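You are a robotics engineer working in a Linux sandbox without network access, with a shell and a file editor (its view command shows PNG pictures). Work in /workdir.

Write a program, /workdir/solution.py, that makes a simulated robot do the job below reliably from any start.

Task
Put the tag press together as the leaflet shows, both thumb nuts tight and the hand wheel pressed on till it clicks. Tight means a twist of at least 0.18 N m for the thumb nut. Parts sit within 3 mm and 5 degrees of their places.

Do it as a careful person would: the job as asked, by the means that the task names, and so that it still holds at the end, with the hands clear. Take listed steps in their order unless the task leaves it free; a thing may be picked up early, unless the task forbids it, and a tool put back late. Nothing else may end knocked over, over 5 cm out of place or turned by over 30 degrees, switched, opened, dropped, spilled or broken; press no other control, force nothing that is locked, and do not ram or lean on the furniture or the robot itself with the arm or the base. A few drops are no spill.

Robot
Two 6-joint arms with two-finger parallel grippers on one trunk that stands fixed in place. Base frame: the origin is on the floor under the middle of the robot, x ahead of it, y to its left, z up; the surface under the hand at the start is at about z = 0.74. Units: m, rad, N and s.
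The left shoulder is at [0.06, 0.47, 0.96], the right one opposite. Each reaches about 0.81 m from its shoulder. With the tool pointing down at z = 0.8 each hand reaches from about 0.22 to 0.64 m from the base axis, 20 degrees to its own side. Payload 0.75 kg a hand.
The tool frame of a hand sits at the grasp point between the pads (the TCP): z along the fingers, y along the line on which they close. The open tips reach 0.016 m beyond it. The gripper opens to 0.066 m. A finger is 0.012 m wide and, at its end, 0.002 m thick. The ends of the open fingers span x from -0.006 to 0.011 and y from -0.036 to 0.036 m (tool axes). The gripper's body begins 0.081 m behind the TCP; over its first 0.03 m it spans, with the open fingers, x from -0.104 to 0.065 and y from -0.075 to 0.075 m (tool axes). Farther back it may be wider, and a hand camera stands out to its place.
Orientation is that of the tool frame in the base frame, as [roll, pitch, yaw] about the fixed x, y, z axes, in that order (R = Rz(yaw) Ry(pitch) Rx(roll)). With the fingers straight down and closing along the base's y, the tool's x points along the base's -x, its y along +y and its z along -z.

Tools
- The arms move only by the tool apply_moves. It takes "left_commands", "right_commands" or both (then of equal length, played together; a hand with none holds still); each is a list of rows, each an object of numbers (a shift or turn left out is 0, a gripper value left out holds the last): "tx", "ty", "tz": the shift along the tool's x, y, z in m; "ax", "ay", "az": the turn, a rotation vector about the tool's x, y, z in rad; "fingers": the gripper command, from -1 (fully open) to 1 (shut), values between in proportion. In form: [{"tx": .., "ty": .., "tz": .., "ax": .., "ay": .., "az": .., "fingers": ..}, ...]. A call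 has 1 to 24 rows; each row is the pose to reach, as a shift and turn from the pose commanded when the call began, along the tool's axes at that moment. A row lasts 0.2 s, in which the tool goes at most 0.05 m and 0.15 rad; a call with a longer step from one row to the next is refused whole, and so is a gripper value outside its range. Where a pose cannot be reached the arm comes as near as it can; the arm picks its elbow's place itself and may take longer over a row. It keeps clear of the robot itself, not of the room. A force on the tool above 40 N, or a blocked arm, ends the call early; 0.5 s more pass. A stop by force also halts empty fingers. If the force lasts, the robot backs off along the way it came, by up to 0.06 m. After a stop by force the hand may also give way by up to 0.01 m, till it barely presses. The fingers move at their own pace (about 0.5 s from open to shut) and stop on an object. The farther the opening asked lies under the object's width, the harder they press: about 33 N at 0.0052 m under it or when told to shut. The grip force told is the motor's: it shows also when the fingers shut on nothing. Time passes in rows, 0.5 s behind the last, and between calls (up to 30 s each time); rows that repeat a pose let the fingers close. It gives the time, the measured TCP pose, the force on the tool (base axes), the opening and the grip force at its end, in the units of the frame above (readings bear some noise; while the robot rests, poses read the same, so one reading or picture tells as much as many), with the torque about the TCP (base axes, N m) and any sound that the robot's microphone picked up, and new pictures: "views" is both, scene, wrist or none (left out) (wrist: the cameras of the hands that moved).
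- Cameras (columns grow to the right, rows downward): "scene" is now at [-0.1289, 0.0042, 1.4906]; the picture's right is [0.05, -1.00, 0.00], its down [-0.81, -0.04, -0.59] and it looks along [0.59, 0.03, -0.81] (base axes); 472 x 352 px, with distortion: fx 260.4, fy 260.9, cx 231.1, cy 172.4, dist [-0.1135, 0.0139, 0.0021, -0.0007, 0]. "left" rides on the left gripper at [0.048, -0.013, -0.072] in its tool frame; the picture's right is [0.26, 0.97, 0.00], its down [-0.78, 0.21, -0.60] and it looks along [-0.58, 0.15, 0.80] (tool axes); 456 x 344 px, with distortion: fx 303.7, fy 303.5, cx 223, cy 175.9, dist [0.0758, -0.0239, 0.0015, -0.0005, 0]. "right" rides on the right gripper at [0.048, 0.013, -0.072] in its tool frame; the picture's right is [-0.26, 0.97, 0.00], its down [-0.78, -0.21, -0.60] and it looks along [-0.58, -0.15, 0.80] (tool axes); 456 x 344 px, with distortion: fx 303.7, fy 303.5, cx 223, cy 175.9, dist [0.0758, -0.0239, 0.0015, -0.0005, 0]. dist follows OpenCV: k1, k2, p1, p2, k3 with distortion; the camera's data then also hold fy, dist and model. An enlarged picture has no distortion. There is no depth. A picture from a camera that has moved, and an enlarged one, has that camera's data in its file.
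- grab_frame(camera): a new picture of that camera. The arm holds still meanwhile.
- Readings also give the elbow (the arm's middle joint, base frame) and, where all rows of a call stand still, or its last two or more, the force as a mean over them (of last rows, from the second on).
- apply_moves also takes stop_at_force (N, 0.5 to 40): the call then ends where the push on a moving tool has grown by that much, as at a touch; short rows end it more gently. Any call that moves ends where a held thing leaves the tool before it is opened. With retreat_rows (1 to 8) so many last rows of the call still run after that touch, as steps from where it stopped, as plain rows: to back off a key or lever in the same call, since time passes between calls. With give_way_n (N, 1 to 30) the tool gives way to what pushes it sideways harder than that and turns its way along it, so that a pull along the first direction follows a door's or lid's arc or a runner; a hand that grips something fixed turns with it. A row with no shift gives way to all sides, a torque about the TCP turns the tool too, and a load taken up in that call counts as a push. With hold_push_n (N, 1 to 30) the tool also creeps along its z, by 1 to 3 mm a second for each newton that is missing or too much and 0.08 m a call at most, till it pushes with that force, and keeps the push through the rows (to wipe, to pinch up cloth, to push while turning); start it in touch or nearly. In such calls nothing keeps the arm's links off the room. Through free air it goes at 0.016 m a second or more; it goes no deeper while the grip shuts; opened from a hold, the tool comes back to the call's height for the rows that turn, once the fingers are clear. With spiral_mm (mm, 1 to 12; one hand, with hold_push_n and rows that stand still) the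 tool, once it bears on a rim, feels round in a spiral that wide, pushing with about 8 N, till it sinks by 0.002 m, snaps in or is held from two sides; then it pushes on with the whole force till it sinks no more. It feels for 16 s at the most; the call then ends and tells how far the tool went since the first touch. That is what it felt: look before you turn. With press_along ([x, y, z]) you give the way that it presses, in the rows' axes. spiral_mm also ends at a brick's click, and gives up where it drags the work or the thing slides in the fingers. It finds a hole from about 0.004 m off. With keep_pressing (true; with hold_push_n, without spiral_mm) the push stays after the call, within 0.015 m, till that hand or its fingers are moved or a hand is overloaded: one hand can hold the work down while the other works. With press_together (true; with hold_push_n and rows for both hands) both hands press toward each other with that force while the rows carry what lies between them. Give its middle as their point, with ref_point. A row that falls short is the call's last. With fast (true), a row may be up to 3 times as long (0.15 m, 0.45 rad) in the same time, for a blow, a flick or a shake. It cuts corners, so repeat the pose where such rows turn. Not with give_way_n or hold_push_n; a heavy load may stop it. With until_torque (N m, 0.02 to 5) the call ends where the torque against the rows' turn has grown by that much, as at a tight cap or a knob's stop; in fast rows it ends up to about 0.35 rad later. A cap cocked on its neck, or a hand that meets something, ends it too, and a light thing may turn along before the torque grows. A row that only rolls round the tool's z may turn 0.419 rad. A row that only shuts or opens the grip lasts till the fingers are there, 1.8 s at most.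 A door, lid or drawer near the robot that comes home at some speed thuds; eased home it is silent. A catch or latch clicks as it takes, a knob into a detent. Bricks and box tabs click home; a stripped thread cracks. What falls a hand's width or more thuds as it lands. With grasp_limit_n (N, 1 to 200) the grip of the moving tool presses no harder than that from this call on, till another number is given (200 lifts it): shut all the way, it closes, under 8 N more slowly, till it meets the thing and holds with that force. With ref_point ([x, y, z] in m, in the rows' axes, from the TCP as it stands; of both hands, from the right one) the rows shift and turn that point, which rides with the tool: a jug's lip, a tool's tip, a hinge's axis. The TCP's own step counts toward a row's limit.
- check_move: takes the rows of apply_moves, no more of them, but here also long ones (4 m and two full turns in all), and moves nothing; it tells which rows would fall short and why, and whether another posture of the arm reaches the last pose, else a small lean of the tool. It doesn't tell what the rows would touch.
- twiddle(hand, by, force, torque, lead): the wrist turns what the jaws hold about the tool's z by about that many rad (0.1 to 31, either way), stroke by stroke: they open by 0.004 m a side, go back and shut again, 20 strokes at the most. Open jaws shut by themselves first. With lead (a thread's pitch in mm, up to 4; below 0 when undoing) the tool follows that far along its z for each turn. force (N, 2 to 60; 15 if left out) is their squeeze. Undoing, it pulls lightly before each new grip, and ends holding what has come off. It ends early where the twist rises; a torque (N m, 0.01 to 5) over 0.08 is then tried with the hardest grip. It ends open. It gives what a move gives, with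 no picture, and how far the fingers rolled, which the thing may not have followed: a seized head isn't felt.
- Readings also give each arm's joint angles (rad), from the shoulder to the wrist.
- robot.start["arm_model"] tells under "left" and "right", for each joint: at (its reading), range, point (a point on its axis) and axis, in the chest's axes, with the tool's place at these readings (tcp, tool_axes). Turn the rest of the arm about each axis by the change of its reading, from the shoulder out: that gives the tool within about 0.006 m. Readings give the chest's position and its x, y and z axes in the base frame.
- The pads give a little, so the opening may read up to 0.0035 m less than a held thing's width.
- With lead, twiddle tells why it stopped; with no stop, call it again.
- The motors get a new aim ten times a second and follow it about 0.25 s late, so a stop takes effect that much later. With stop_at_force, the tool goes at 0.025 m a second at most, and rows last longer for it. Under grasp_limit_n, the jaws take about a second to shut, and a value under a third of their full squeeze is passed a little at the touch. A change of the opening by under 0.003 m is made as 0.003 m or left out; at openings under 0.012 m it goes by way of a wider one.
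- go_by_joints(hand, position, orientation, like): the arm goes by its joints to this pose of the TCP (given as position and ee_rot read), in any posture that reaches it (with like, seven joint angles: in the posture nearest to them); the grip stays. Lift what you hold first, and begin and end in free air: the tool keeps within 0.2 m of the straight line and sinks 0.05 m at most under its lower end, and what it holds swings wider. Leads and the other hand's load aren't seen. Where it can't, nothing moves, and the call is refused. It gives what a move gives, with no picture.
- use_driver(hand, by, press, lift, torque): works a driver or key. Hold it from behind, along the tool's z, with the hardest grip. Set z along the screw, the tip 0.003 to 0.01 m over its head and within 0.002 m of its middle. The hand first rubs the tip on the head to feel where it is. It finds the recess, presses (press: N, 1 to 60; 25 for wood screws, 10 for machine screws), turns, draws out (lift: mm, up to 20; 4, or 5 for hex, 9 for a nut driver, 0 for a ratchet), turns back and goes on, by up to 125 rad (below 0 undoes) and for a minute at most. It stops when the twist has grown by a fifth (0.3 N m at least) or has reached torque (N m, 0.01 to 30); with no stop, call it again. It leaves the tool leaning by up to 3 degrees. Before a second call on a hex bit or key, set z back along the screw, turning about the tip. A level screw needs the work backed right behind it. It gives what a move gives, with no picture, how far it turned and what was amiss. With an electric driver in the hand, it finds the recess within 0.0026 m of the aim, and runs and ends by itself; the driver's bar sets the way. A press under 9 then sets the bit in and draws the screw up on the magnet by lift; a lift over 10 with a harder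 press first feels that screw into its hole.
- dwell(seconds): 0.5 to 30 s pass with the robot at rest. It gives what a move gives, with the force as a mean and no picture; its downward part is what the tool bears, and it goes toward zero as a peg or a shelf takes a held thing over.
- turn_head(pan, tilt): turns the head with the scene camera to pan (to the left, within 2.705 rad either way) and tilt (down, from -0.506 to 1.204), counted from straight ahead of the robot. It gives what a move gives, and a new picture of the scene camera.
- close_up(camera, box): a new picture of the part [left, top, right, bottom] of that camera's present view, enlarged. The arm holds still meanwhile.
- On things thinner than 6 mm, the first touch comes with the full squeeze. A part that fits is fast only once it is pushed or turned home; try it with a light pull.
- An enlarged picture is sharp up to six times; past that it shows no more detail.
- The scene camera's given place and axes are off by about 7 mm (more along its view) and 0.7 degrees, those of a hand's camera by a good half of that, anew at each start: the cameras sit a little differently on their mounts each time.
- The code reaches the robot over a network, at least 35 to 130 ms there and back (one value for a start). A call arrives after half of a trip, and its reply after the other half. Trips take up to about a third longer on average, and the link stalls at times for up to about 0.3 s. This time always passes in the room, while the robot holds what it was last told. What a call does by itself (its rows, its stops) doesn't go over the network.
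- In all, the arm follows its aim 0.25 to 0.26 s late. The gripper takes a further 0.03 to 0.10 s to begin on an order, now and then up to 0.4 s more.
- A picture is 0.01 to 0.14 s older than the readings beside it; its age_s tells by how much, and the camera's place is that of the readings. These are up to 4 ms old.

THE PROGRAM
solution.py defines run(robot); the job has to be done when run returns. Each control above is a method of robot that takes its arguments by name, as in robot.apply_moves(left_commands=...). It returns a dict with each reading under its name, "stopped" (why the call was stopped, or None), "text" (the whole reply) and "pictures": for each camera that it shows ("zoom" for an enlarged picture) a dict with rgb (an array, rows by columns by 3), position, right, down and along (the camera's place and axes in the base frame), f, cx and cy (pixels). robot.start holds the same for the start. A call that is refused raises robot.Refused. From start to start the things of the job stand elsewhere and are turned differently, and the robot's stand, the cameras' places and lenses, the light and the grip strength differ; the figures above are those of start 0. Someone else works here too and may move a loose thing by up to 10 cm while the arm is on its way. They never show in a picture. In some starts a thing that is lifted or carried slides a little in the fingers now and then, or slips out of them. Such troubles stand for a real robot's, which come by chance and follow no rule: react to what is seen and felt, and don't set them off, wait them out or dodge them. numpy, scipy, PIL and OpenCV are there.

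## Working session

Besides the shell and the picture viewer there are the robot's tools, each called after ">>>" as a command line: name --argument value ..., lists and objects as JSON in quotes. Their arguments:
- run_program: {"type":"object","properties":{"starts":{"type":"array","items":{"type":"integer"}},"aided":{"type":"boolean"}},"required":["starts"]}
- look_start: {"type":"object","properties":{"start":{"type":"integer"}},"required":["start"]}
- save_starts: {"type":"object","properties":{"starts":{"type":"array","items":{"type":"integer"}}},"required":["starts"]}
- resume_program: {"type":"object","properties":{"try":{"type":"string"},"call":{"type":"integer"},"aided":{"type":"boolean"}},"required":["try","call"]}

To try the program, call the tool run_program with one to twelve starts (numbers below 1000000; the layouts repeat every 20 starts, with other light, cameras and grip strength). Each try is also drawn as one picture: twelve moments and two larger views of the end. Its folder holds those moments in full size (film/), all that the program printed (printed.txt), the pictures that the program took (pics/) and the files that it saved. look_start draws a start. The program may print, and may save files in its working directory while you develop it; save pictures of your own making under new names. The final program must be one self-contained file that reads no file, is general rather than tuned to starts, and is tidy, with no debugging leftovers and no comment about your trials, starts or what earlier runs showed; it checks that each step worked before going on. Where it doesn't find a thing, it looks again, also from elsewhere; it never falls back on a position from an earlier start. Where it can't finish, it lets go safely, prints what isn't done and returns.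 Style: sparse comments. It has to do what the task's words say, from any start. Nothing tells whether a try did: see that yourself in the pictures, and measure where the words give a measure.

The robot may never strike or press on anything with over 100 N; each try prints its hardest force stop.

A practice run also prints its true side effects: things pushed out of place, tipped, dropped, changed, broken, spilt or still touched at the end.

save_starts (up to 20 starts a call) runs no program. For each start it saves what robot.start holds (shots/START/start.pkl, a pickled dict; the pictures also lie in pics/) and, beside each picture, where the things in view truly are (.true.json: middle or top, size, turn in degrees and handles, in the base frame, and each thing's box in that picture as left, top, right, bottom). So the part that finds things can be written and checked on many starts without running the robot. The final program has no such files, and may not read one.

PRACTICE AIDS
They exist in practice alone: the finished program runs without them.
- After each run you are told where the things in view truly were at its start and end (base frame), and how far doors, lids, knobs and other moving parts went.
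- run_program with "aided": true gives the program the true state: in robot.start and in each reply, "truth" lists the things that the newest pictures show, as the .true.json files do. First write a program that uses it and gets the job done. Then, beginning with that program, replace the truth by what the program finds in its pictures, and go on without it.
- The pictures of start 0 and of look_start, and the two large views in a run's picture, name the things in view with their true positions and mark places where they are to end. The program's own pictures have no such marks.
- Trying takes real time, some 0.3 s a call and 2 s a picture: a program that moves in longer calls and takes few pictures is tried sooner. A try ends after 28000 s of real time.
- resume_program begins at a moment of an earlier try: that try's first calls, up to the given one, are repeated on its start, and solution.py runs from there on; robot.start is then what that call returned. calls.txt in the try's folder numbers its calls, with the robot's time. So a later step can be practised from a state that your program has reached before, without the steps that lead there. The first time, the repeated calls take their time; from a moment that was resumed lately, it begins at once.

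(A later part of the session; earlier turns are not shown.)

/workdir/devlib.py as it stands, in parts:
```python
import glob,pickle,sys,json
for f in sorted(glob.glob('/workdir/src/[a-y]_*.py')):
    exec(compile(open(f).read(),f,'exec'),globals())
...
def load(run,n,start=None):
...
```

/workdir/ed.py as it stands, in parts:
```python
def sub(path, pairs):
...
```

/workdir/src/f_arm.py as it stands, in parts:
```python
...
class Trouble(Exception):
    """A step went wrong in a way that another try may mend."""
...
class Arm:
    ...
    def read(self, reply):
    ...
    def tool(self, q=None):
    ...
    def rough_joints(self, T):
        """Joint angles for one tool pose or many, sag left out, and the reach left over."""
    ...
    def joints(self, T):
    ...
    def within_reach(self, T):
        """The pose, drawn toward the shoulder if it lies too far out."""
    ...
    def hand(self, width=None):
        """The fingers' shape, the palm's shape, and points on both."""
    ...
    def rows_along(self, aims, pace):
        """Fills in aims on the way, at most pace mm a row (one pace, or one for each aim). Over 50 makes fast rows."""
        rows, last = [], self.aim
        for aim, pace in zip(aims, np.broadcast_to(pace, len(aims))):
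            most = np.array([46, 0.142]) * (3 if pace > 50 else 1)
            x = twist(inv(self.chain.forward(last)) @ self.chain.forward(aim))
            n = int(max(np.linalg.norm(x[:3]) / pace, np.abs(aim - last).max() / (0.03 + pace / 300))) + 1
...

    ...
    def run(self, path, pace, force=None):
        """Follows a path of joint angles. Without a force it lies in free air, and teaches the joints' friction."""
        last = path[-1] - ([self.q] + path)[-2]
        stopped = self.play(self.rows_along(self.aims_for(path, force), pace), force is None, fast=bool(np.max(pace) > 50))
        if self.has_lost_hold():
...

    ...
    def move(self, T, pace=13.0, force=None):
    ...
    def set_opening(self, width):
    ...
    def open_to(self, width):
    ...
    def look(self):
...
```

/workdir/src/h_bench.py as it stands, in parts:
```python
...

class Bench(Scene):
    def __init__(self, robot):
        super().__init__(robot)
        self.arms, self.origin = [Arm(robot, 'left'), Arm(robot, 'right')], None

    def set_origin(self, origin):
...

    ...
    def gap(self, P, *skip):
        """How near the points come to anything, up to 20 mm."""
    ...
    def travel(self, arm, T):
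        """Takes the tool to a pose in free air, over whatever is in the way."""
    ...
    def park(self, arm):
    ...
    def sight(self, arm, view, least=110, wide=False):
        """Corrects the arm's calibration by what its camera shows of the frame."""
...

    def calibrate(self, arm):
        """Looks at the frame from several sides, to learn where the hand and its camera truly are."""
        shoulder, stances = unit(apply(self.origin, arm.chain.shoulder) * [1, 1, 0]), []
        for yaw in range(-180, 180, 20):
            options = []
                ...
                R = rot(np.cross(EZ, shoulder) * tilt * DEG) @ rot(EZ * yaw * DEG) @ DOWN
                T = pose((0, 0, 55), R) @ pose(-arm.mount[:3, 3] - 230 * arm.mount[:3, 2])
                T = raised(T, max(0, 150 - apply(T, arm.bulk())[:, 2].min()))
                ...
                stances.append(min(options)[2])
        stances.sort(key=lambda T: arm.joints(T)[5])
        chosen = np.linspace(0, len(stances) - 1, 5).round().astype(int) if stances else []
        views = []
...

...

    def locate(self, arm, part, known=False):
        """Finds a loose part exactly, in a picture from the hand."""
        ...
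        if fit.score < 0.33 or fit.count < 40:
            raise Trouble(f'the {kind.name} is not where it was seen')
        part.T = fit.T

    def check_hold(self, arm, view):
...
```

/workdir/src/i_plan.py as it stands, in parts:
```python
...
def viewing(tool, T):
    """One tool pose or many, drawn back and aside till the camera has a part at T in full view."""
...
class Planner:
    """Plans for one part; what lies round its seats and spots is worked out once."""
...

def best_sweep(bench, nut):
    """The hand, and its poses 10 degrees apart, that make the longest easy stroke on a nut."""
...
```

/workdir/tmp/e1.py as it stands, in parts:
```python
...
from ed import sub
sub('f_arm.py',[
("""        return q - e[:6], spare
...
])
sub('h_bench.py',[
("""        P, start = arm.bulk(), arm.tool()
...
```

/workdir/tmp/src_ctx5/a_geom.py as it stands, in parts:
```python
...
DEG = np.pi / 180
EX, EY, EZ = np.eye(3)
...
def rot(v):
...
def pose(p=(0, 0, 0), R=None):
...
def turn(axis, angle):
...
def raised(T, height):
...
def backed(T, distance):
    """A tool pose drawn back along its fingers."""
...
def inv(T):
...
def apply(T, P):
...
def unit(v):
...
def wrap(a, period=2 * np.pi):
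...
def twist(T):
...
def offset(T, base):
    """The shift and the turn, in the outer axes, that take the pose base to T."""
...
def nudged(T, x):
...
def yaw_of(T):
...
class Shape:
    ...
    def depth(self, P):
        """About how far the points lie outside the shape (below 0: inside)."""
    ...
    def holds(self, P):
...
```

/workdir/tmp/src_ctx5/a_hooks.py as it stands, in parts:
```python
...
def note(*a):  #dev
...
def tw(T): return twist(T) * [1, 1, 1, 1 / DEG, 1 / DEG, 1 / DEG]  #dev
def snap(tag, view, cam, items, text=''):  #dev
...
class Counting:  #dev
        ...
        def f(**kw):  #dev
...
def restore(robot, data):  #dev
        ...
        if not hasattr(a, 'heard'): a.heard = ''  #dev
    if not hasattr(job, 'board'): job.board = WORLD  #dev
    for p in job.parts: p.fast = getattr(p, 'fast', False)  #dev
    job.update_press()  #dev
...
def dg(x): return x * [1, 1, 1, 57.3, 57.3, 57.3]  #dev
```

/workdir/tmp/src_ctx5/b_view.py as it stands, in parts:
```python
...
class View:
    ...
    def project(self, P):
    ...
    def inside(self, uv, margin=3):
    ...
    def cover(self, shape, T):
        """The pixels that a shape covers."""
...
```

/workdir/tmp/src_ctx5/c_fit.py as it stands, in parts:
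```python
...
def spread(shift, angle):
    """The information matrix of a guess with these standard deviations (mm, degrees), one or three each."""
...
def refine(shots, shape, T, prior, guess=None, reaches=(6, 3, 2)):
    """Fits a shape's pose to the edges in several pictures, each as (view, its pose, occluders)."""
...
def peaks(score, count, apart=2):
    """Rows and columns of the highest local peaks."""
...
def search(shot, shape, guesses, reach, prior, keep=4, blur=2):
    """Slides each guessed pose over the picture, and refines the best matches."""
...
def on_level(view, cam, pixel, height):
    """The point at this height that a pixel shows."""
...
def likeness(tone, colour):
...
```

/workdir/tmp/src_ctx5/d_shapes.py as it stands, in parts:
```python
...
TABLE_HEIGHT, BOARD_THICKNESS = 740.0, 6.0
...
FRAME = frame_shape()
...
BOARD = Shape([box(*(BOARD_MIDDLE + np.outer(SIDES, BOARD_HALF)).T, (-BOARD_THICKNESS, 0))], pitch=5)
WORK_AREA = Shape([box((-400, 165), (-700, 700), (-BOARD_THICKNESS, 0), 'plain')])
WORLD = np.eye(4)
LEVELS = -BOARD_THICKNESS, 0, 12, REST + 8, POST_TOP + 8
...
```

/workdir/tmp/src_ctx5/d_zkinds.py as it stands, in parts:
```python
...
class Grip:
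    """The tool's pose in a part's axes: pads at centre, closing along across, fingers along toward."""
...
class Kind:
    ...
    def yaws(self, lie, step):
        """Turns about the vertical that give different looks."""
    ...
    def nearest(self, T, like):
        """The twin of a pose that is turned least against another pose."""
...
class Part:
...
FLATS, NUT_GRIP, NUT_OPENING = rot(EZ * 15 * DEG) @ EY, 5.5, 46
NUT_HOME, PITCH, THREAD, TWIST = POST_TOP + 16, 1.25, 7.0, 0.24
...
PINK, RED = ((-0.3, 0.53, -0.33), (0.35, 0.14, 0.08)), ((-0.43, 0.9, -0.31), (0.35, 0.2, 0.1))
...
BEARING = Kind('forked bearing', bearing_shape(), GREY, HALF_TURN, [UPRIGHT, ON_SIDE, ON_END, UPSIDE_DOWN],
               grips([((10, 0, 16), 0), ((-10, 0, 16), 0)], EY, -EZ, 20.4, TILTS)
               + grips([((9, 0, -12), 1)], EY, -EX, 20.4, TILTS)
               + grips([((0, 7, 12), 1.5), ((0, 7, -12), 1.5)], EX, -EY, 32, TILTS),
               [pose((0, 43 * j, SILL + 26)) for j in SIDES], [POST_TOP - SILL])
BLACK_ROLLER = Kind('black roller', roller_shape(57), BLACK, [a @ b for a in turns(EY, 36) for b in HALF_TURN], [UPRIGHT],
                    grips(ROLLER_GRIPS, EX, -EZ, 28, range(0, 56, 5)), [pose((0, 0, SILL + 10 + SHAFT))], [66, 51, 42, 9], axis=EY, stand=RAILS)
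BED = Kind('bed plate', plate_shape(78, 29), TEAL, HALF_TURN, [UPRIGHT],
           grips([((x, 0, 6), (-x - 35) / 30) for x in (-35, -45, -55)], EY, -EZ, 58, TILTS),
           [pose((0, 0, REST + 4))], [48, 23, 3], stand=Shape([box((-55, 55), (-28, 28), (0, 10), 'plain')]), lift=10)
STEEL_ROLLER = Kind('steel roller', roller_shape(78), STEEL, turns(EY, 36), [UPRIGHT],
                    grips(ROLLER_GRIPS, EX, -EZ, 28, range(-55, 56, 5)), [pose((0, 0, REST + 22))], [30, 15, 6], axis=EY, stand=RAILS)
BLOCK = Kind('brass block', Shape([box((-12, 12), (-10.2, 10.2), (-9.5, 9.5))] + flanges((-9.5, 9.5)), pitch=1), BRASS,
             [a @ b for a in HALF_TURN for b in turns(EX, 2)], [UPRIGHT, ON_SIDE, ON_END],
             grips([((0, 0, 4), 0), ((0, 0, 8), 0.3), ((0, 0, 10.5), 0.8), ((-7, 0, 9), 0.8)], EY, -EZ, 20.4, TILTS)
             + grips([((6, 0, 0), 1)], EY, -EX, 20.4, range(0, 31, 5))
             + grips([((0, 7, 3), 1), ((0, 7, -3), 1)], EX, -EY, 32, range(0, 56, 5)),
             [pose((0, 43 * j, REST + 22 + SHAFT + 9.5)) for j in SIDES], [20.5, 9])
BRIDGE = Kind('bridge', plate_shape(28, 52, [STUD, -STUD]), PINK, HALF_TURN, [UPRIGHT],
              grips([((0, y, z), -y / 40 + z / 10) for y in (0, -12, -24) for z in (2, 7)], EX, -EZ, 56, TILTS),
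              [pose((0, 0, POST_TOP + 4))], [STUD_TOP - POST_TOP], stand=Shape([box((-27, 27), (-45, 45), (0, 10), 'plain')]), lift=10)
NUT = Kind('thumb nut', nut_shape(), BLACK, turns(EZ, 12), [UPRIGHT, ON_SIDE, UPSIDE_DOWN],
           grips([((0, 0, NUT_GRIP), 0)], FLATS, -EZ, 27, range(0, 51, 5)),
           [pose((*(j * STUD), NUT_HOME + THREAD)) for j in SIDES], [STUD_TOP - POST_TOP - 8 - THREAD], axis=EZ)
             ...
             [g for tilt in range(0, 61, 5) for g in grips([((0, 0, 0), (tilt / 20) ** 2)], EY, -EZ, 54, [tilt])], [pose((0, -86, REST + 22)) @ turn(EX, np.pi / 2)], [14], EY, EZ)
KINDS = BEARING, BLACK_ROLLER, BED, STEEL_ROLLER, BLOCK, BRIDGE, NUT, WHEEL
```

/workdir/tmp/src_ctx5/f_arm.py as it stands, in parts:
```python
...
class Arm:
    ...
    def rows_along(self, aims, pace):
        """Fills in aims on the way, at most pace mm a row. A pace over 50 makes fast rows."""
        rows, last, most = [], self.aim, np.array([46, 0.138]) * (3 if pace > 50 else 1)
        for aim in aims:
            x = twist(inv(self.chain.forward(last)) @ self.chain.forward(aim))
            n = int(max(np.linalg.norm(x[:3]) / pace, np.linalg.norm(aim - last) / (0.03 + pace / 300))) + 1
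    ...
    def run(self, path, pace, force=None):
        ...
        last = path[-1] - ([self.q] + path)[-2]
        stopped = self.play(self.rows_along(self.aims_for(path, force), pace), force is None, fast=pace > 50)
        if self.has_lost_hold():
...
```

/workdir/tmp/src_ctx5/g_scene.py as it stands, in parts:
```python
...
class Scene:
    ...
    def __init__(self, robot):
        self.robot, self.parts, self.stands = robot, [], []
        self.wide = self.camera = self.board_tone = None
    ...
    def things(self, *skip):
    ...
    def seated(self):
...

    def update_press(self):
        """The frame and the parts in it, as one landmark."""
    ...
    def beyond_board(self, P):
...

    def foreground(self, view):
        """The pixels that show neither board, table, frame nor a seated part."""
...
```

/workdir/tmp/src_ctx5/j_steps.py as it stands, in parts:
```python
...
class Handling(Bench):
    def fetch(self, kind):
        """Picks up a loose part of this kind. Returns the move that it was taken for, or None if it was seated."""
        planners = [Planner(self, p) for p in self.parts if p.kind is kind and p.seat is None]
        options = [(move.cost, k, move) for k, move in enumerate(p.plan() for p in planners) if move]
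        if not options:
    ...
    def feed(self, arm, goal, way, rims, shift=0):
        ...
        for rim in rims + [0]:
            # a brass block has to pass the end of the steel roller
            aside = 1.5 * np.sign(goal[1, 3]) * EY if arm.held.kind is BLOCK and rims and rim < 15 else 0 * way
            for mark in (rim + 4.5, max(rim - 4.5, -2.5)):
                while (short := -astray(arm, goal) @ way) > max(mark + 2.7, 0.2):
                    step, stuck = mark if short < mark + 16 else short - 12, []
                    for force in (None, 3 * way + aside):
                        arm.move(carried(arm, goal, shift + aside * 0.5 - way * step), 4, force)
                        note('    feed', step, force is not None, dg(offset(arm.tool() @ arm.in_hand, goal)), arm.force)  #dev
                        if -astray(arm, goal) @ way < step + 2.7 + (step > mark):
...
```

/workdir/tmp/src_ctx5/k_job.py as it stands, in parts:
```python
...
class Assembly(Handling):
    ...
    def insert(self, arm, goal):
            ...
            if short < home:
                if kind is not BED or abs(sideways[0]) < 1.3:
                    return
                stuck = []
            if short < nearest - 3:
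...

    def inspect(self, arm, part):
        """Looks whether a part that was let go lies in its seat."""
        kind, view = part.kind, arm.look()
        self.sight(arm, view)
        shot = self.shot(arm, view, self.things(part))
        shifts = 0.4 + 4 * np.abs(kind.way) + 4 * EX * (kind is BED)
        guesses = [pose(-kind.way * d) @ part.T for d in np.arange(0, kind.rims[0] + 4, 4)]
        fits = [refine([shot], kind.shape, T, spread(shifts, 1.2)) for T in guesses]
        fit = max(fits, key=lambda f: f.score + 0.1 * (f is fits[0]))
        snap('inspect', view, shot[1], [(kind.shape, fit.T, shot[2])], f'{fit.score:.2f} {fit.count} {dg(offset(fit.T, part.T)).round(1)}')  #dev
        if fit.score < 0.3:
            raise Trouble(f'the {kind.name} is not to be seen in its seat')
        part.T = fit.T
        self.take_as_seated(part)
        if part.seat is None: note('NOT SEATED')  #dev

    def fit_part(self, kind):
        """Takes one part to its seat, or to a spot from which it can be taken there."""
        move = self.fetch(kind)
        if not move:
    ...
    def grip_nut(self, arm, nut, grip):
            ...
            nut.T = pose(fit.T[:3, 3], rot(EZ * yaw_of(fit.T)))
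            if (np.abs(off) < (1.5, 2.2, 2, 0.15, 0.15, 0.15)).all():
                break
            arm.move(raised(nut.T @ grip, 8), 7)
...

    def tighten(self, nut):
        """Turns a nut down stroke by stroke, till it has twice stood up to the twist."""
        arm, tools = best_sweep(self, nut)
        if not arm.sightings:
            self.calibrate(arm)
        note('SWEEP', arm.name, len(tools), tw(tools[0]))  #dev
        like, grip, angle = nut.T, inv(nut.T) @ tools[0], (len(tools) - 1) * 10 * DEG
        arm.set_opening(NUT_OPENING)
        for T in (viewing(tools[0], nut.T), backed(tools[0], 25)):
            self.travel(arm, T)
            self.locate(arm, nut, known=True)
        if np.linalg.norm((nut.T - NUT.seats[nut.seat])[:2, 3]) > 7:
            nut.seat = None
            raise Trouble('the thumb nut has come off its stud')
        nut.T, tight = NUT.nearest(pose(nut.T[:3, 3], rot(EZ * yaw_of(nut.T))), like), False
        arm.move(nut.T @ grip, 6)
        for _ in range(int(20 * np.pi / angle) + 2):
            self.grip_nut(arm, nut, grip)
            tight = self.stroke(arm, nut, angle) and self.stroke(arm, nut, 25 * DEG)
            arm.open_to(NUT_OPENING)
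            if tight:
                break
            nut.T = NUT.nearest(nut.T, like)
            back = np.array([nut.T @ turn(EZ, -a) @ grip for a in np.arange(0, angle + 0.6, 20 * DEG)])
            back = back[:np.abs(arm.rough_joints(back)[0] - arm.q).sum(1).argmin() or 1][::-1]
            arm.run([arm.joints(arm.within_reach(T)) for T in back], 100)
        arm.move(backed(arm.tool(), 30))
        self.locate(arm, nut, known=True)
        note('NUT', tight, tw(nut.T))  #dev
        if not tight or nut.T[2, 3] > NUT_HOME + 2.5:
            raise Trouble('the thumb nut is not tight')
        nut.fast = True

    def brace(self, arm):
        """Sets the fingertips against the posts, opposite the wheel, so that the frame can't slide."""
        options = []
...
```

```bash
cd /workdir && cat > tmp/e2.py <<'E'
import sys,re; sys.path.insert(0,'/workdir')
from ed import sub
s=open('/workdir/src/g_scene.py').read()
i=s.index("    def foreground(self, view):")
s=s[:i]+'''    def foreground(self, shot):
        """The colours as against the board's, and the pixels that show nothing known."""
        view, cam, hiding = shot
        back, rim = inv(cam), np.ones((7, 7), np.uint8)
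        grown = lambda shape, T: cv2.dilate(view.cover(shape, back @ T).astype(np.uint8), rim) > 0
        board, known = view.cover(BOARD, back @ self.board), np.zeros((view.h, view.w), bool)
        for shape, T, _ in hiding:
            known |= grown(shape, T)
        bare = board & ~known & ~grown(FRAME, WORLD)
        tone = view.tone - (np.median(view.tone[bare], 0) if hiding and bare.any() else self.board_tone)
        table = np.median(tone[~board & ~known], 0) if (~board & ~known).any() else np.zeros(3)
        known |= grown(BOARD, self.board) & (np.linalg.norm(tone / (0.3, 0.06, 0.06), axis=2) < 1)
        known |= (cv2.erode(board.astype(np.uint8), rim) == 0) & (np.linalg.norm((tone - table) / (0.17, 0.07, 0.07), axis=2) < 1)
        for shape, T, colour in [(FRAME, WORLD, PINK)] + [(p.kind.shape, p.T, p.kind.colour) for p in self.parts]:
            known |= grown(shape, T) & (likeness(tone, colour) > 0.02)
        return tone, ~known & view.cover(WORK_AREA, back @ self.board)

    def lying_poses(self, kind, view, cam, pixel, step):
        """The poses in which a part seen at this pixel may lie."""
        guesses = [pose(-kind.way * d) @ T for T in kind.seats for d in np.arange(0, kind.rims[0] + 8, 8)]
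        guesses = [T for T in guesses if np.linalg.norm(on_level(view, cam, pixel, T[2, 3]) - T[:3, 3]) < kind.radius]
        for lie in kind.lies:
            turned = [turn(EZ, yaw) @ lie for yaw in kind.yaws(lie, step)]
            for level in LEVELS:
                spot = on_level(view, cam, pixel, level + lie[2, 3])
                if any(abs(self.support(spot[:2] + d) - level) < 2 for d in ((0, 0), (8, 8), (-8, 8), (8, -8), (-8, -8))):
                    guesses += [pose((*spot[:2], level or kind.lift)) @ T for T in turned]
            spot = on_level(view, cam, pixel, lie[2, 3] - 2)
            beyond = self.beyond_board(spot)
            for k in np.nonzero(beyond > -kind.radius)[0]:
                if lie is kind.lies[0] and beyond.max() < kind.radius < 40:
                    axis = np.cross(EZ, np.eye(3)[k] * np.sign(spot[k]))
                    guesses += [pose(spot, rot(axis * tilt * DEG) @ T[:3, :3]) for T in turned for tilt in (20, 40)]
        return guesses

    def settled(self, kind, T, cam):
        """The pose, slid along the line of sight till the part no longer sinks into the board or the table."""
        for distance in range(20):
            U = pose(distance * unit((cam - T)[:3, 3])) @ T
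            P = apply(inv(self.board) @ U, kind.points)
            if min(BOARD.depth(P).min(), P[:, 2].min() + BOARD_THICKNESS) > -1.2:
                return U
        return T

    def candidates(self, kind, shot, tone, free):
        view, cam, hiding = shot
        match, back = likeness(tone, kind.colour), inv(cam)
        scale = view.f[0] / np.linalg.norm(on_level(view, cam, (view.w / 2, view.h / 2), 0) - cam[:3, 3])
        size = int(min(kind.radius, 40) * 1.3 * scale) | 1
        near, far = (cv2.GaussianBlur((match * free).astype(np.float32), (0, 0), size / k) for k in (3, 1))
        blurred = near - 1.5 * far
        found = []
        for row, col in peaks(blurred, 4 + len(kind.seats), size):
            if blurred[row, col] < 0.05:
                break
            guesses = self.lying_poses(kind, view, cam, (col, row), 15 if kind.radius < 40 else 6)
            others = hiding + [(s, T, 0.5) for s, T in self.things()]
            for fit in search((view, cam, others), kind.shape, guesses or [WORLD], int(kind.radius / 2 + 6),
                              spread((15, 15, 1.5), (4, 4, 15)), keep=8):
                covered = view.cover(kind.shape, back @ fit.T)
                whole = view.inside(view.project(apply(back @ fit.T, kind.shape.points))).mean()
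                around = (cv2.dilate(covered.astype(np.uint8), np.ones((13, 13), np.uint8)) > 0) & ~covered
                if covered.any():
                    fit.score *= whole * np.sqrt(min(1, (match * (0.3 + 0.7 * free))[covered].mean() / 0.55))
                    fit.score *= 1 - (match * free)[around].mean()
                    fit.T = self.settled(kind, fit.T, cam)
                    fit.score *= 0.7 ** sum(k is kind and np.linalg.norm(p - fit.T[:3, 3]) < 12 for k, p in self.mistaken)
                    found.append(fit)
        return found

    def recognise(self, shots, kinds):
        """Adds the missing parts of these kinds that the pictures show."""
        seen = [(shot, *self.foreground(shot)) for shot in shots]
        for kind in kinds:
            fits = [fit for args in seen for fit in self.candidates(kind, *args)] if self.missing(kind) else []
            for fit in sorted(fits, key=lambda f: -f.score):
                core = apply(fit.T, 0.8 * kind.points[::5])
                if any(s.holds(apply(inv(T), core)).mean() > 0.08 for s, T in self.things()):
                    continue
                note('survey', kind.name, fit.score, fit.count, tw(fit.T), 'taken' if fit.score > 0.3 and self.missing(kind) else '')  #dev
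                if fit.score < 0.3 or not self.missing(kind):
                    break
                self.parts.append(Part(kind, fit.T))
                for (view, cam, _), _, free in seen:
                    free &= ~view.cover(kind.shape, inv(cam) @ fit.T)
        for view, cam, _ in shots[-3:]: snap('survey', view, cam, self.things())  #dev

    def survey(self):
        """Looks with the scene camera for every part that is not yet in its seat."""
        shots = []
        for spots in (self.NEAR, self.FAR):
            shots += [(self.close_up_of((*spot, 20)), self.camera, []) for spot in spots]
            self.parts = self.seated()
            self.recognise(shots, (BED, BRIDGE, WHEEL, BLOCK, BLACK_ROLLER, NUT, BEARING, STEEL_ROLLER))
            if not any(self.missing(kind) for kind in KINDS):
                break
        self.stands = self.stands or [(p.kind.stand, pose((*p.T[:2, 3], 0), rot(EZ * yaw_of(p.T))))
                                      for p in self.parts if p.kind.stand]

    def missing(self, kind):
        return len(kind.seats) - sum(p.kind is kind for p in self.parts)
'''
s=s.replace("self.robot, self.parts, self.stands = robot, [], []","self.robot, self.parts, self.stands, self.mistaken = robot, [], [], []")
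s=s.replace('''    def update_press(self):''','''    def spare(self, kind):
        return [p for p in self.parts if p.kind is kind and p.seat is None]

    def update_press(self):''')
open('/workdir/src/g_scene.py','w').write(s)

sub('a_hooks.py',[("    if not hasattr(job, 'board'): job.board = WORLD  #dev\n","    if not hasattr(job, 'mistaken'): job.mistaken = []  #dev\n")])
sub('h_bench.py',[
('''    def calibrate(self, arm):
        """Looks at the frame from several sides, to learn where the hand and its camera truly are."""
        shoulder, stances = unit(apply(self.origin, arm.chain.shoulder) * [1, 1, 0]), []
''','''    def stances(self, arm, point):
        """Easy tool poses, one for each turn of the hand, from which its camera looks at a point."""
        shoulder, stances = unit((apply(self.origin, arm.chain.shoulder) - point) * [1, 1, 0]), []
'''),
("T = pose((0, 0, 55), R) @","T = pose(point, R) @"),
('''        stances.sort(key=lambda T: arm.joints(T)[5])
''','''        return stances

    def calibrate(self, arm):
        """Looks at the frame from several sides, to learn where the hand and its camera truly are."""
        stances = sorted(self.stances(arm, (0, 0, 55)), key=lambda T: arm.joints(T)[5])
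'''),
('''    def locate(self, arm, part, known=False):''','''    def look_round(self, kind):
        """Searches for a part with the scene camera, then from above with the hands' cameras."""
        for arm in self.arms:
            self.park(arm)
        self.survey()
        for x, y in self.ROUND:
            for arm in self.arms:
                stances = [] if self.spare(kind) else self.stances(arm, (x, y * arm.side, 0))
                if stances:
                    if not arm.sightings:
                        self.calibrate(arm)
                    self.travel(arm, min(stances, key=lambda T: (T @ arm.mount)[2, 2]))
                    view = arm.look()
                    self.sight(arm, view, 240)
                    self.recognise([self.shot(arm, view, [])], [kind])

    def locate(self, arm, part, known=False):'''),
('''            raise Trouble(f'the {kind.name} is not where it was seen')
        part.T = fit.T
''','''            self.mistaken.append((kind, part.T[:3, 3]))
            raise Trouble(f'the {kind.name} is not where it was seen')
        part.T = self.settled(kind, fit.T, cam)
'''),
('''class Bench(Scene):
''','''class Bench(Scene):
    ROUND = (90, 40), (-90, 40), (-60, 200), (70, 200), (0, 340), (-200, 120)

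'''),
])
sub('j_steps.py',[
('''        planners = [Planner(self, p) for p in self.parts if p.kind is kind and p.seat is None]
''','''        if not self.spare(kind):
            self.look_round(kind)
        planners = [Planner(self, p) for p in self.spare(kind)]
'''),
('''            # a brass block has to pass the end of the steel roller
            aside = 1.5 * np.sign(goal[1, 3]) * EY if arm.held.kind is BLOCK and rims and rim < 15 else 0 * way
''','''            # a brass block has to lean its foot outward to pass the end of the steel roller
            out = np.sign(goal[1, 3]) if arm.held.kind is BLOCK and rims and rim < 15 else 0
            aim = nudged(goal, np.r_[0.6 * out * EY, 1.5 * DEG * out * EX])
'''),
('''                    for force in (None, 3 * way + aside):
                        arm.move(carried(arm, goal, shift + aside * 0.5 - way * step), 4, force)
''','''                    for force in (None, 3 * way + 4 * out * EY):
                        arm.move(carried(arm, aim, shift - way * step), 4, force)
'''),
])
s=open('/workdir/src/i_plan.py').read()
i=s.index("def best_sweep(")
s=s[:i]+'''def best_sweep(bench, stud):
    """The longest easy stroke on a nut at this place: the hand, its grip, the nut's pose to begin with, the angle."""
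    best = -np.inf, None
    turned = np.array([pose(stud) @ turn(EZ, -a * DEG) for a in range(0, 720, 10)])
    for arm in bench.arms:
        for tilt in range(-55, 56, 5):
            grip = Grip((0, 0, NUT_GRIP), FLATS, rot(FLATS * tilt * DEG) @ -EZ, 27).T
            tools = turned @ grip
            strain = np.maximum(arm.strain(tools), arm.strain(raised(tools, 10)))
            for k in np.nonzero(strain[:36] < 6)[0]:
                if bench.gap(apply(raised(tools[k], NUT_HOME - stud[2]), arm.hand(NUT_OPENING)[3])) < 10:
                    strain[k::36] = np.inf
            smooth = np.abs(np.diff(arm.rough_joints(tools)[0], axis=0)).max(1) < 30 * DEG
            for first in range(36):
                for last in range(first + 6, first + 34, 3):
                    if not smooth[first:last].all() or strain[first:last + 1].max() > 6:
                        break
                    merit = np.log(last - first) - abs(tilt) / 60 - strain[first:last + 1].max() / 8
                    if merit > best[0]:
                        best = merit, (arm, grip, turned[first], (last - first) * 10 * DEG)
    if best[1] is None:
        raise Trouble('no hand can turn the thumb nut')
    return best[1]
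'''
open('/workdir/src/i_plan.py','w').write(s)

s=open('/workdir/src/k_job.py').read()
i,j=s.index("    def inspect("),s.index("    def fit_part(")
s=s[:i]+'''    def inspect(self, arm, part):
        """Looks whether a part that was let go lies in its seat, or short of it."""
        kind, view = part.kind, arm.look()
        self.sight(arm, view)
        shot = self.shot(arm, view, self.things(part))
        shots = [shot, (self.close_up_of(part.T[:3, 3]), self.camera, shot[2] + [(arm.hand()[1], arm.tool(), 5)])]
        play = (0.5 + 3 * EX * (kind is BED)) * (1 - np.abs(kind.way))
        home = refine(shots, kind.shape, part.T, spread(play + 0.1, 0.8))
        short = max((refine(shots, kind.shape, pose(-kind.way * d) @ part.T, spread(play + 1, 2))
                     for d in np.arange(4, kind.rims[0] + 5, 4)), key=lambda fit: fit.score)
        fit = short if 0.85 * short.score > home.score else home
        for view, cam, others in shots: snap('inspect', view, cam, [(kind.shape, fit.T, others)], f'{home.score:.2f} {short.score:.2f} {fit.count} {dg(offset(fit.T, part.T)).round(1)}')  #dev
        if fit.score < 0.25:
            raise Trouble(f'the {kind.name} is not to be seen in its seat')
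        part.T = fit.T
        self.take_as_seated(part)
        if part.seat is None: note('NOT SEATED')  #dev

'''+s[j:]
i,j=s.index("    def tighten("),s.index("    def brace(")
s=s[:i]+'''    def tighten(self, nut):
        """Turns a nut down stroke by stroke, till it has twice stood up to the twist."""
        arm, grip, first, sweep = best_sweep(self, nut.T[:3, 3])
        if not arm.sightings:
            self.calibrate(arm)
        note('SWEEP', arm.name, sweep / DEG, tw(first @ grip))  #dev
        at_start = lambda T: NUT.nearest(pose(T[:3, 3], rot(EZ * yaw_of(T))), first @ turn(EZ, -11 * DEG))
        arm.set_opening(NUT_OPENING)
        for T in (viewing(first @ grip, nut.T), backed(first @ grip, 25)):
            self.travel(arm, T)
            self.locate(arm, nut, known=True)
        if np.linalg.norm((nut.T - NUT.seats[nut.seat])[:2, 3]) > 7:
            nut.seat = None
            raise Trouble('the thumb nut has come off its stud')
        nut.T, tight = at_start(nut.T), False
        arm.move(nut.T @ grip, 6)
        for _ in range(int(20 * np.pi / sweep) + 2):
            self.grip_nut(arm, nut, grip)
            angle = sweep - wrap(yaw_of(first) - yaw_of(nut.T))
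            tight = self.stroke(arm, nut, angle) and self.stroke(arm, nut, 25 * DEG)
            arm.open_to(NUT_OPENING)
            if tight:
                break
            nut.T = at_start(nut.T)
            back = np.array([nut.T @ turn(EZ, -a * DEG) @ grip for a in np.r_[0, 5, 12, 22:sweep / DEG + 30:20]])
            back = back[:np.abs(arm.rough_joints(back)[0] - arm.q).sum(1).argmin() or 1][::-1]
            arm.run([arm.joints(arm.within_reach(T)) for T in back], 100)
        arm.move(backed(arm.tool(), 30))
        self.locate(arm, nut, known=True)
        note('NUT', tight, tw(nut.T))  #dev
        if not tight or nut.T[2, 3] > NUT_HOME + 2.5:
            raise Trouble('the thumb nut is not tight')
        nut.fast = True

'''+s[j:]
open('/workdir/src/k_job.py','w').write(s)
sub('k_job.py',[
('''                if kind is not BED or abs(sideways[0]) < 1.3:
                    return
''','''                if (np.abs(sideways) < CENTRED.get(kind, np.inf) * (1 + tries / 12)).all():
                    return
'''),
('''            if (np.abs(off) < (1.5, 2.2, 2, 0.15, 0.15, 0.15)).all():
''','''            if (np.abs(off) < (3, 2.4, 3, 0.15, 0.15, 0.15)).all() and abs(arm.tool()[2, :3] @ off[:3]) < 2.2:
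'''),
])
sub('d_zkinds.py',[("KINDS = BEARING,","CENTRED = {BED: np.array([1.1, np.inf]), STEEL_ROLLER: np.array([np.inf, 0.45])}\nKINDS = BEARING,")])
sub('f_arm.py',[
('''at most pace mm a row (one pace, or one for each aim). Over 50 makes fast rows."""
        rows, last = [], self.aim
        for aim, pace in zip(aims, np.broadcast_to(pace, len(aims))):
            most = np.array([46, 0.142]) * (3 if pace > 50 else 1)
''','''at most pace mm a row. A pace over 50 makes fast rows."""
        rows, last, most = [], self.aim, np.array([46, 0.142]) * (3 if pace > 50 else 1)
        for aim in aims:
'''),
("fast=bool(np.max(pace) > 50))","fast=pace > 50)")])
E
python3 tmp/e2.py && ./build.sh && export OMP_NUM_THREADS=1 OPENBLAS_NUM_THREADS=1 && python3 - <<'E'
from devlib import *
class R: start=pickle.load(open('shots/1/start.pkl','rb'))
b=Bench(R)
b.parts=[Part(BRIDGE,BRIDGE.seats[0])]
for x in (400,450,500):
  for y in (-60,-10,40,90):
    b.set_origin(inv(pose((x,y,746))))
    out=[]
    for T in NUT.seats:
        arm,grip,first,sw=best_sweep(b,T[:3,3])
        tools=np.array([first@turn(EZ,-a)@grip for a in np.linspace(0,sw,10)])
        out.append((arm.name,round(sw/DEG),round(np.arccos(-tools[0][2,2])/DEG),round(arm.strain(tools).max(),1),round(arm.rough_joints(tools)[1].min())))
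    print(x,y,out)
E
python3 t_survey.py 0 7 13 16 18 | grep -v '^survey'
```

```text
400 -60 [('right', 300, 0, np.float64(0.0), 35), ('right', 300, 0, np.float64(0.0), 75)]
400 -10 [('left', 300, 0, np.float64(0.0), 48), ('right', 300, 0, np.float64(0.2), 39)]
400 40 [('left', 300, 0, np.float64(0.2), 86), ('right', 150, 5, np.float64(2.4), 7)]
400 90 [('left', 300, 0, np.float64(0.0), 106), ('left', 300, 0, np.float64(0.2), 34)]
450 -60 [('right', 180, 5, np.float64(2.4), 7), ('right', 300, 0, np.float64(0.1), 40)]
450 -10 [('left', 300, 0, np.float64(0.9), 17), ('right', 180, 5, np.float64(2.2), 8)]
450 40 [('left', 300, 0, np.float64(0.0), 54), ('right', 120, 35, np.float64(0.6), 20)]
450 90 [('left', 300, 0, np.float64(0.1), 88), ('left', 150, 5, np.float64(2.5), 7)]
500 -60 [('right', 120, 30, np.float64(0.6), 21), ('right', 150, 10, np.float64(1.6), 12)]
500 -10 [('left', 120, 25, np.float64(0.2), 26), ('right', 120, 30, np.float64(1.0), 17)]
500 40 [('left', 300, 0, np.float64(0.9), 19), ('right', 90, 40, np.float64(0.5), 22)]
500 90 [('left', 300, 0, np.float64(0.2), 51), ('left', 120, 35, np.float64(0.7), 19)]Traceback (most recent call last):
  File "/workdir/t_survey.py", line 10, in <module>
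    t=time.time(); sc=Scene(Fake(out)); sc.find_frame(); sc.survey(); print(s,time.time()-t,tw(sc.origin@F))
                                                                                               ^^^^^^^^^
AttributeError: 'Scene' object has no attribute 'origin'
```

```bash
cd /workdir && sed -i 's/sc.find_frame(); sc.survey()/sc.origin=sc.find_frame(); sc.survey()/' t_survey.py && export OMP_NUM_THREADS=1 OPENBLAS_NUM_THREADS=1 && python3 t_survey.py 0 7 13 16 18 | grep -v '^survey'
```

```text
0 9.869905710220337 [ 1.2  10.43  0.    0.    0.    0.67]
[('bed pla', 0.4), ('bridge', 0.7), ('hand wh', 5.9), ('brass b', 0.6), ('brass b', 0.7), ('black r', 0.9), ('thumb n', 1.3), ('thumb n', 0.6), ('forked ', 0.5), ('forked ', 0.6), ('steel r', 1.2)]
7 10.348110437393188 [-0.4  -7.47  0.    0.    0.   -0.72]
[('bed pla', 1.1), ('bridge', 1.5), ('hand wh', 0.2), ('brass b', 0.8), ('brass b', 2.6), ('black r', 0.5), ('thumb n', 1.6), ('thumb n', 0.5), ('forked ', 0.3), ('forked ', 0.8), ('steel r', 0.5)]
13 13.661419868469238 [-4.42 -0.07  0.    0.    0.   -0.09]
[('bed pla', 2.3), ('bridge', 1.0), ('hand wh', 0.2), ('brass b', 0.9), ('brass b', 0.3), ('black r', 0.7), ('thumb n', 1.1), ('thumb n', 1.3), ('forked ', 0.6), ('forked ', 0.6), ('steel r', 1.2)]
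16 13.466503858566284 [-4.48 -5.08  0.    0.    0.   -0.26]
[('bed pla', 2.2), ('bridge', 0.8), ('hand wh', 0.2), ('brass b', 0.5), ('brass b', 0.6), ('black r', 0.9), ('thumb n', 0.4), ('thumb n', 0.2), ('forked ', 0.4), ('forked ', 0.2), ('steel r', 0.7)]
18 16.37658429145813 [2.98 9.21 0.   0.   0.   0.18]
[('bed pla', 2.1), ('bridge', 0.7), ('hand wh', 0.6), ('brass b', 0.8), ('brass b', 0.7), ('black r', 0.4), ('thumb n', 1.3), ('thumb n', 1.4), ('forked ', 0.6), ('forked ', 1.0), ('steel r', 1.1)]
```

>>> run_program --starts '[20,23]'

```text
start 20: the program ran to its end; ended at 1381 s after 717 calls; force stops 0; side effects: none; picture: runs/027_start20/film.png
truly, at the start (base frame, m): forked bearing middle [0.394, 0.287, 0.772], turned 124.0 degrees; brass pressure block middle [0.433, -0.159, 0.755], turned 166.0 degrees; forked bearing middle [0.381, 0.34, 0.772], turned 156.0 degrees; brass pressure block middle [0.523, -0.019, 0.755], turned 99.0 degrees; black roller middle [0.465, 0.265, 0.76], turned 0.0 degrees; steel roller middle [0.525, 0.254, 0.76], turned 1.0 degrees; press bed plate middle [0.59, 0.272, 0.76], turned 0.0 degrees; press bridge middle [0.588, -0.07, 0.76], turned -90.0 degrees; thumb nut middle [0.449, -0.091, 0.754], turned -21.0 degrees; thumb nut middle [0.347, 0.158, 0.754], turned -158.0 degrees; hand wheel middle [0.533, -0.21, 0.757], turned 148.0 degrees; tag press frame middle [0.5, 0.09, 0.807], turned -90.0 degrees; tag press board middle [0.49, 0.09, 0.748], turned -90.0 degrees
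truly, at the end (base frame, m): forked bearing middle [0.5, 0.134, 0.796], turned -90.0 degrees; brass pressure block middle [0.5, 0.134, 0.835], turned -90.0 degrees; forked bearing middle [0.5, 0.048, 0.796], turned -90.0 degrees; brass pressure block middle [0.5, 0.048, 0.835], turned 90.0 degrees; black roller middle [0.5, 0.09, 0.785], turned 0.0 degrees; steel roller middle [0.5, 0.082, 0.821], turned 0.0 degrees; press bed plate middle [0.499, 0.09, 0.803], turned 90.0 degrees; press bridge middle [0.5, 0.091, 0.85], turned -90.0 degrees; thumb nut middle [0.52, 0.048, 0.862], turned 39.0 degrees; thumb nut middle [0.48, 0.134, 0.862], turned -98.0 degrees; hand wheel middle [0.5, 0.014, 0.821], turned -180.0 degrees
Trying again: the steel roller is not where it was seen
Trying again: the brass block slipped out of the fingers
The press is assembled.

start 23: the program ran to its end; ended at 1875 s after 985 calls; force stops 0; side effects: none; picture: runs/027_start23/film.png
truly, at the start (base frame, m): forked bearing middle [0.395, 0.065, 0.772], turned -90.0 degrees; brass pressure block middle [0.539, -0.345, 0.754], turned 151.0 degrees; forked bearing middle [0.41, 0.157, 0.772], turned 152.0 degrees; brass pressure block middle [0.361, -0.329, 0.755], turned -117.0 degrees; black roller middle [0.465, 0.115, 0.76], turned 0.0 degrees; steel roller middle [0.525, 0.104, 0.76], turned 1.0 degrees; press bed plate middle [0.59, 0.122, 0.76], turned 0.0 degrees; press bridge middle [0.588, -0.22, 0.76], turned -90.0 degrees; thumb nut middle [0.401, -0.23, 0.754], turned 6.0 degrees; thumb nut middle [0.498, -0.231, 0.754], turned -153.0 degrees; hand wheel middle [0.445, -0.362, 0.757], turned 117.0 degrees; tag press frame middle [0.5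, -0.06, 0.807], turned -90.0 degrees; tag press board middle [0.49, -0.06, 0.748], turned -90.0 degrees
truly, at the end (base frame, m): forked bearing middle [0.503, -0.103, 0.796], turned -90.0 degrees; brass pressure block middle [0.503, -0.017, 0.835], turned -90.0 degrees; forked bearing middle [0.503, -0.017, 0.796], turned 90.0 degrees; brass pressure block middle [0.503, -0.103, 0.835], turned 90.0 degrees; black roller middle [0.504, -0.059, 0.785], turned 0.0 degrees; steel roller middle [0.504, -0.069, 0.821], turned 0.0 degrees; press bed plate middle [0.503, -0.06, 0.803], turned 90.0 degrees; press bridge middle [0.502, -0.059, 0.85], turned -90.0 degrees; thumb nut middle [0.523, -0.103, 0.862], turned -160.0 degrees; thumb nut middle [0.483, -0.017, 0.862], turned 150.0 degrees; hand wheel middle [0.504, -0.137, 0.821], turned -180.0 degrees
Trying again: the steel roller does not go in
The press is assembled.
```

```bash
cd /workdir && cp solution.py tmp/sol_027.py && for d in runs/027*; do echo "## $d"; grep -E "=====|CHECK|TROUBLE|NUT|NOT SEATED|SWEEP|  home" $d/notes.txt | cut -c1-110 | awk '/CHECK/{c=$2" t"$4" "$7; next} /=====/{printf "\n%s %s %s %s:", c,$3,$4,$NF; next} {printf " |%s",$0}'; echo; done
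```

```text
## runs/027_start20

9 t8.40 02:16:11 forked bearing place: |  home 2 0.78 [ 0.54 -0.24] aimed [0.  0.5]
63 t111.40 02:18:29 forked bearing place: |  home 1 0.96 [ 0.23 -0.11] aimed [0. 0.]
101 t177.00 02:19:56 black roller place: |  home 1 -0.13 [ 0.39 -0.9 ] aimed [0. 0.]
137 t237.50 02:21:23 bed plate place: |  home 1 0.14 [-0.05 -0.38] aimed [0. 0.]
171 t292.40 02:22:35 steel roller place: |TROUBLE the steel roller is not where it was seen 
184 t309.80 02:22:58 steel roller place: |  home 1 0.03 [0.82 0.66] aimed [0. 0.] |  home 2 0.45 [ 0.86 -1.04] aimed [0. 0.] |  home 3 0.38 [ 0.81 -1.29] aimed [0. 0.] |  home 4 0.31 [ 0.65 -1.32] aimed [0. 0.] |  home 5 0.31 [ 0.79 -0.62] aimed [0. 0.]
231 t386.80 02:25:50 brass block place: |TROUBLE the brass block slipped out of the fingers 
266 t462.00 02:27:24 brass block place: |  home 1 0.35 [ 0.93 -0.14] aimed [0. 0.]
297 t522.80 02:28:56 brass block place:
318 t565.50 02:29:59 brass block place: |  home 1 -0.66 [0.67 0.22] aimed [0. 0.]
355 t628.60 02:31:43 bridge is place: |  home 1 1.28 [0.63 0.93] aimed [0. 0.]
386 t675.40 02:32:56 thumb nut place: |  home 2 -1.19 [0.05 0.25] aimed [0. 0.]
421 t731.30 02:34:39 thumb nut tight: |SWEEP left 300.00 [-21.23  45.63 136.5  151.81 -96.71   0.  ] |NUT True [-20.49  43.86 113.57   1.07  -1.64  -8.48]
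483 t913.20 02:40:14 thumb nut place: |  home 1 1.21 [-0.62  0.53] aimed [0. 0.]
515 t966.40 02:41:09 thumb nut tight: |SWEEP left 120.00 [ 17.86 -43.57 136.72 -18.95 143.94   5.98] |NUT True [ 19.61 -43.3  115.73   0.11  -0.07 -53.22]
669 t1294.90 02:52:07 hand wheel place: |  home 1 -0.33 [ 0.99 -0.83] aimed [0. 0.]
## runs/027_start23

9 t8.90 02:16:20 forked bearing place: |  home 1 0.76 [0.42 0.03] aimed [0. 0.]
58 t111.30 02:18:22 forked bearing place: |  home 1 0.94 [-0.01 -0.18] aimed [0. 0.]
110 t201.70 02:20:13 black roller place:
132 t248.20 02:21:10 black roller place: |  home 1 -0.74 [0.66 0.12] aimed [0. 0.]
168 t305.10 02:22:32 bed plate place: |  home 1 -0.01 [ 0.17 -0.81] aimed [0. 0.]
201 t360.30 02:23:49 steel roller place: |TROUBLE the steel roller does not go in 
386 t757.40 02:38:22 steel roller place: |  home 1 1.03 [0.45 1.13] aimed [0. 0.] |  home 2 1.17 [0.69 1.67] aimed [0. 0.] |  home 3 1.13 [0.82 2.08] aimed [0. 0.] |  home 4 1.28 [0.66 0.82] aimed [0. 0.] |  home 5 1.06 [0.8  1.37] aimed [0. 0.] |  home 6 1.13 [0.59 0.57] aimed [0. 0.]
443 t859.00 02:40:54 brass block place: |  home 4 0.89 [ 0.19 -0.75] aimed [-0.5   0.25]
490 t939.20 02:43:00 brass block place: |  home 1 0.87 [0.11 0.23] aimed [0. 0.]
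523 t992.10 02:44:10 bridge is place: |  home 1 -0.41 [0.52 0.63] aimed [0. 0.]
553 t1039.50 02:45:06 thumb nut place: |  home 1 -0.50 [ 1.12 -0.48] aimed [0. 0.]
583 t1087.30 02:46:05 thumb nut tight: |SWEEP right 150.00 [  19.38  -41.67  136.88 -146.88   93.58   12.85] |NUT True [ 22.67 -46.27 114.27   0.97  -1.8  -35.93]
726 t1376.90 02:55:26 thumb nut place: |  home 1 -0.38 [1.94 1.35] aimed [0. 0.]
756 t1421.50 02:56:35 thumb nut tight: |SWEEP right 120.00 [ -19.61   41.56  136.88 -125.61   96.39   33.66] |NUT True [-20.15  47.95 115.74   0.12  -0.14  59.46]
934 t1783.90 03:06:40 hand wheel place: |  home 1 -0.13 [0.94 0.06] aimed [0. 0.]
```

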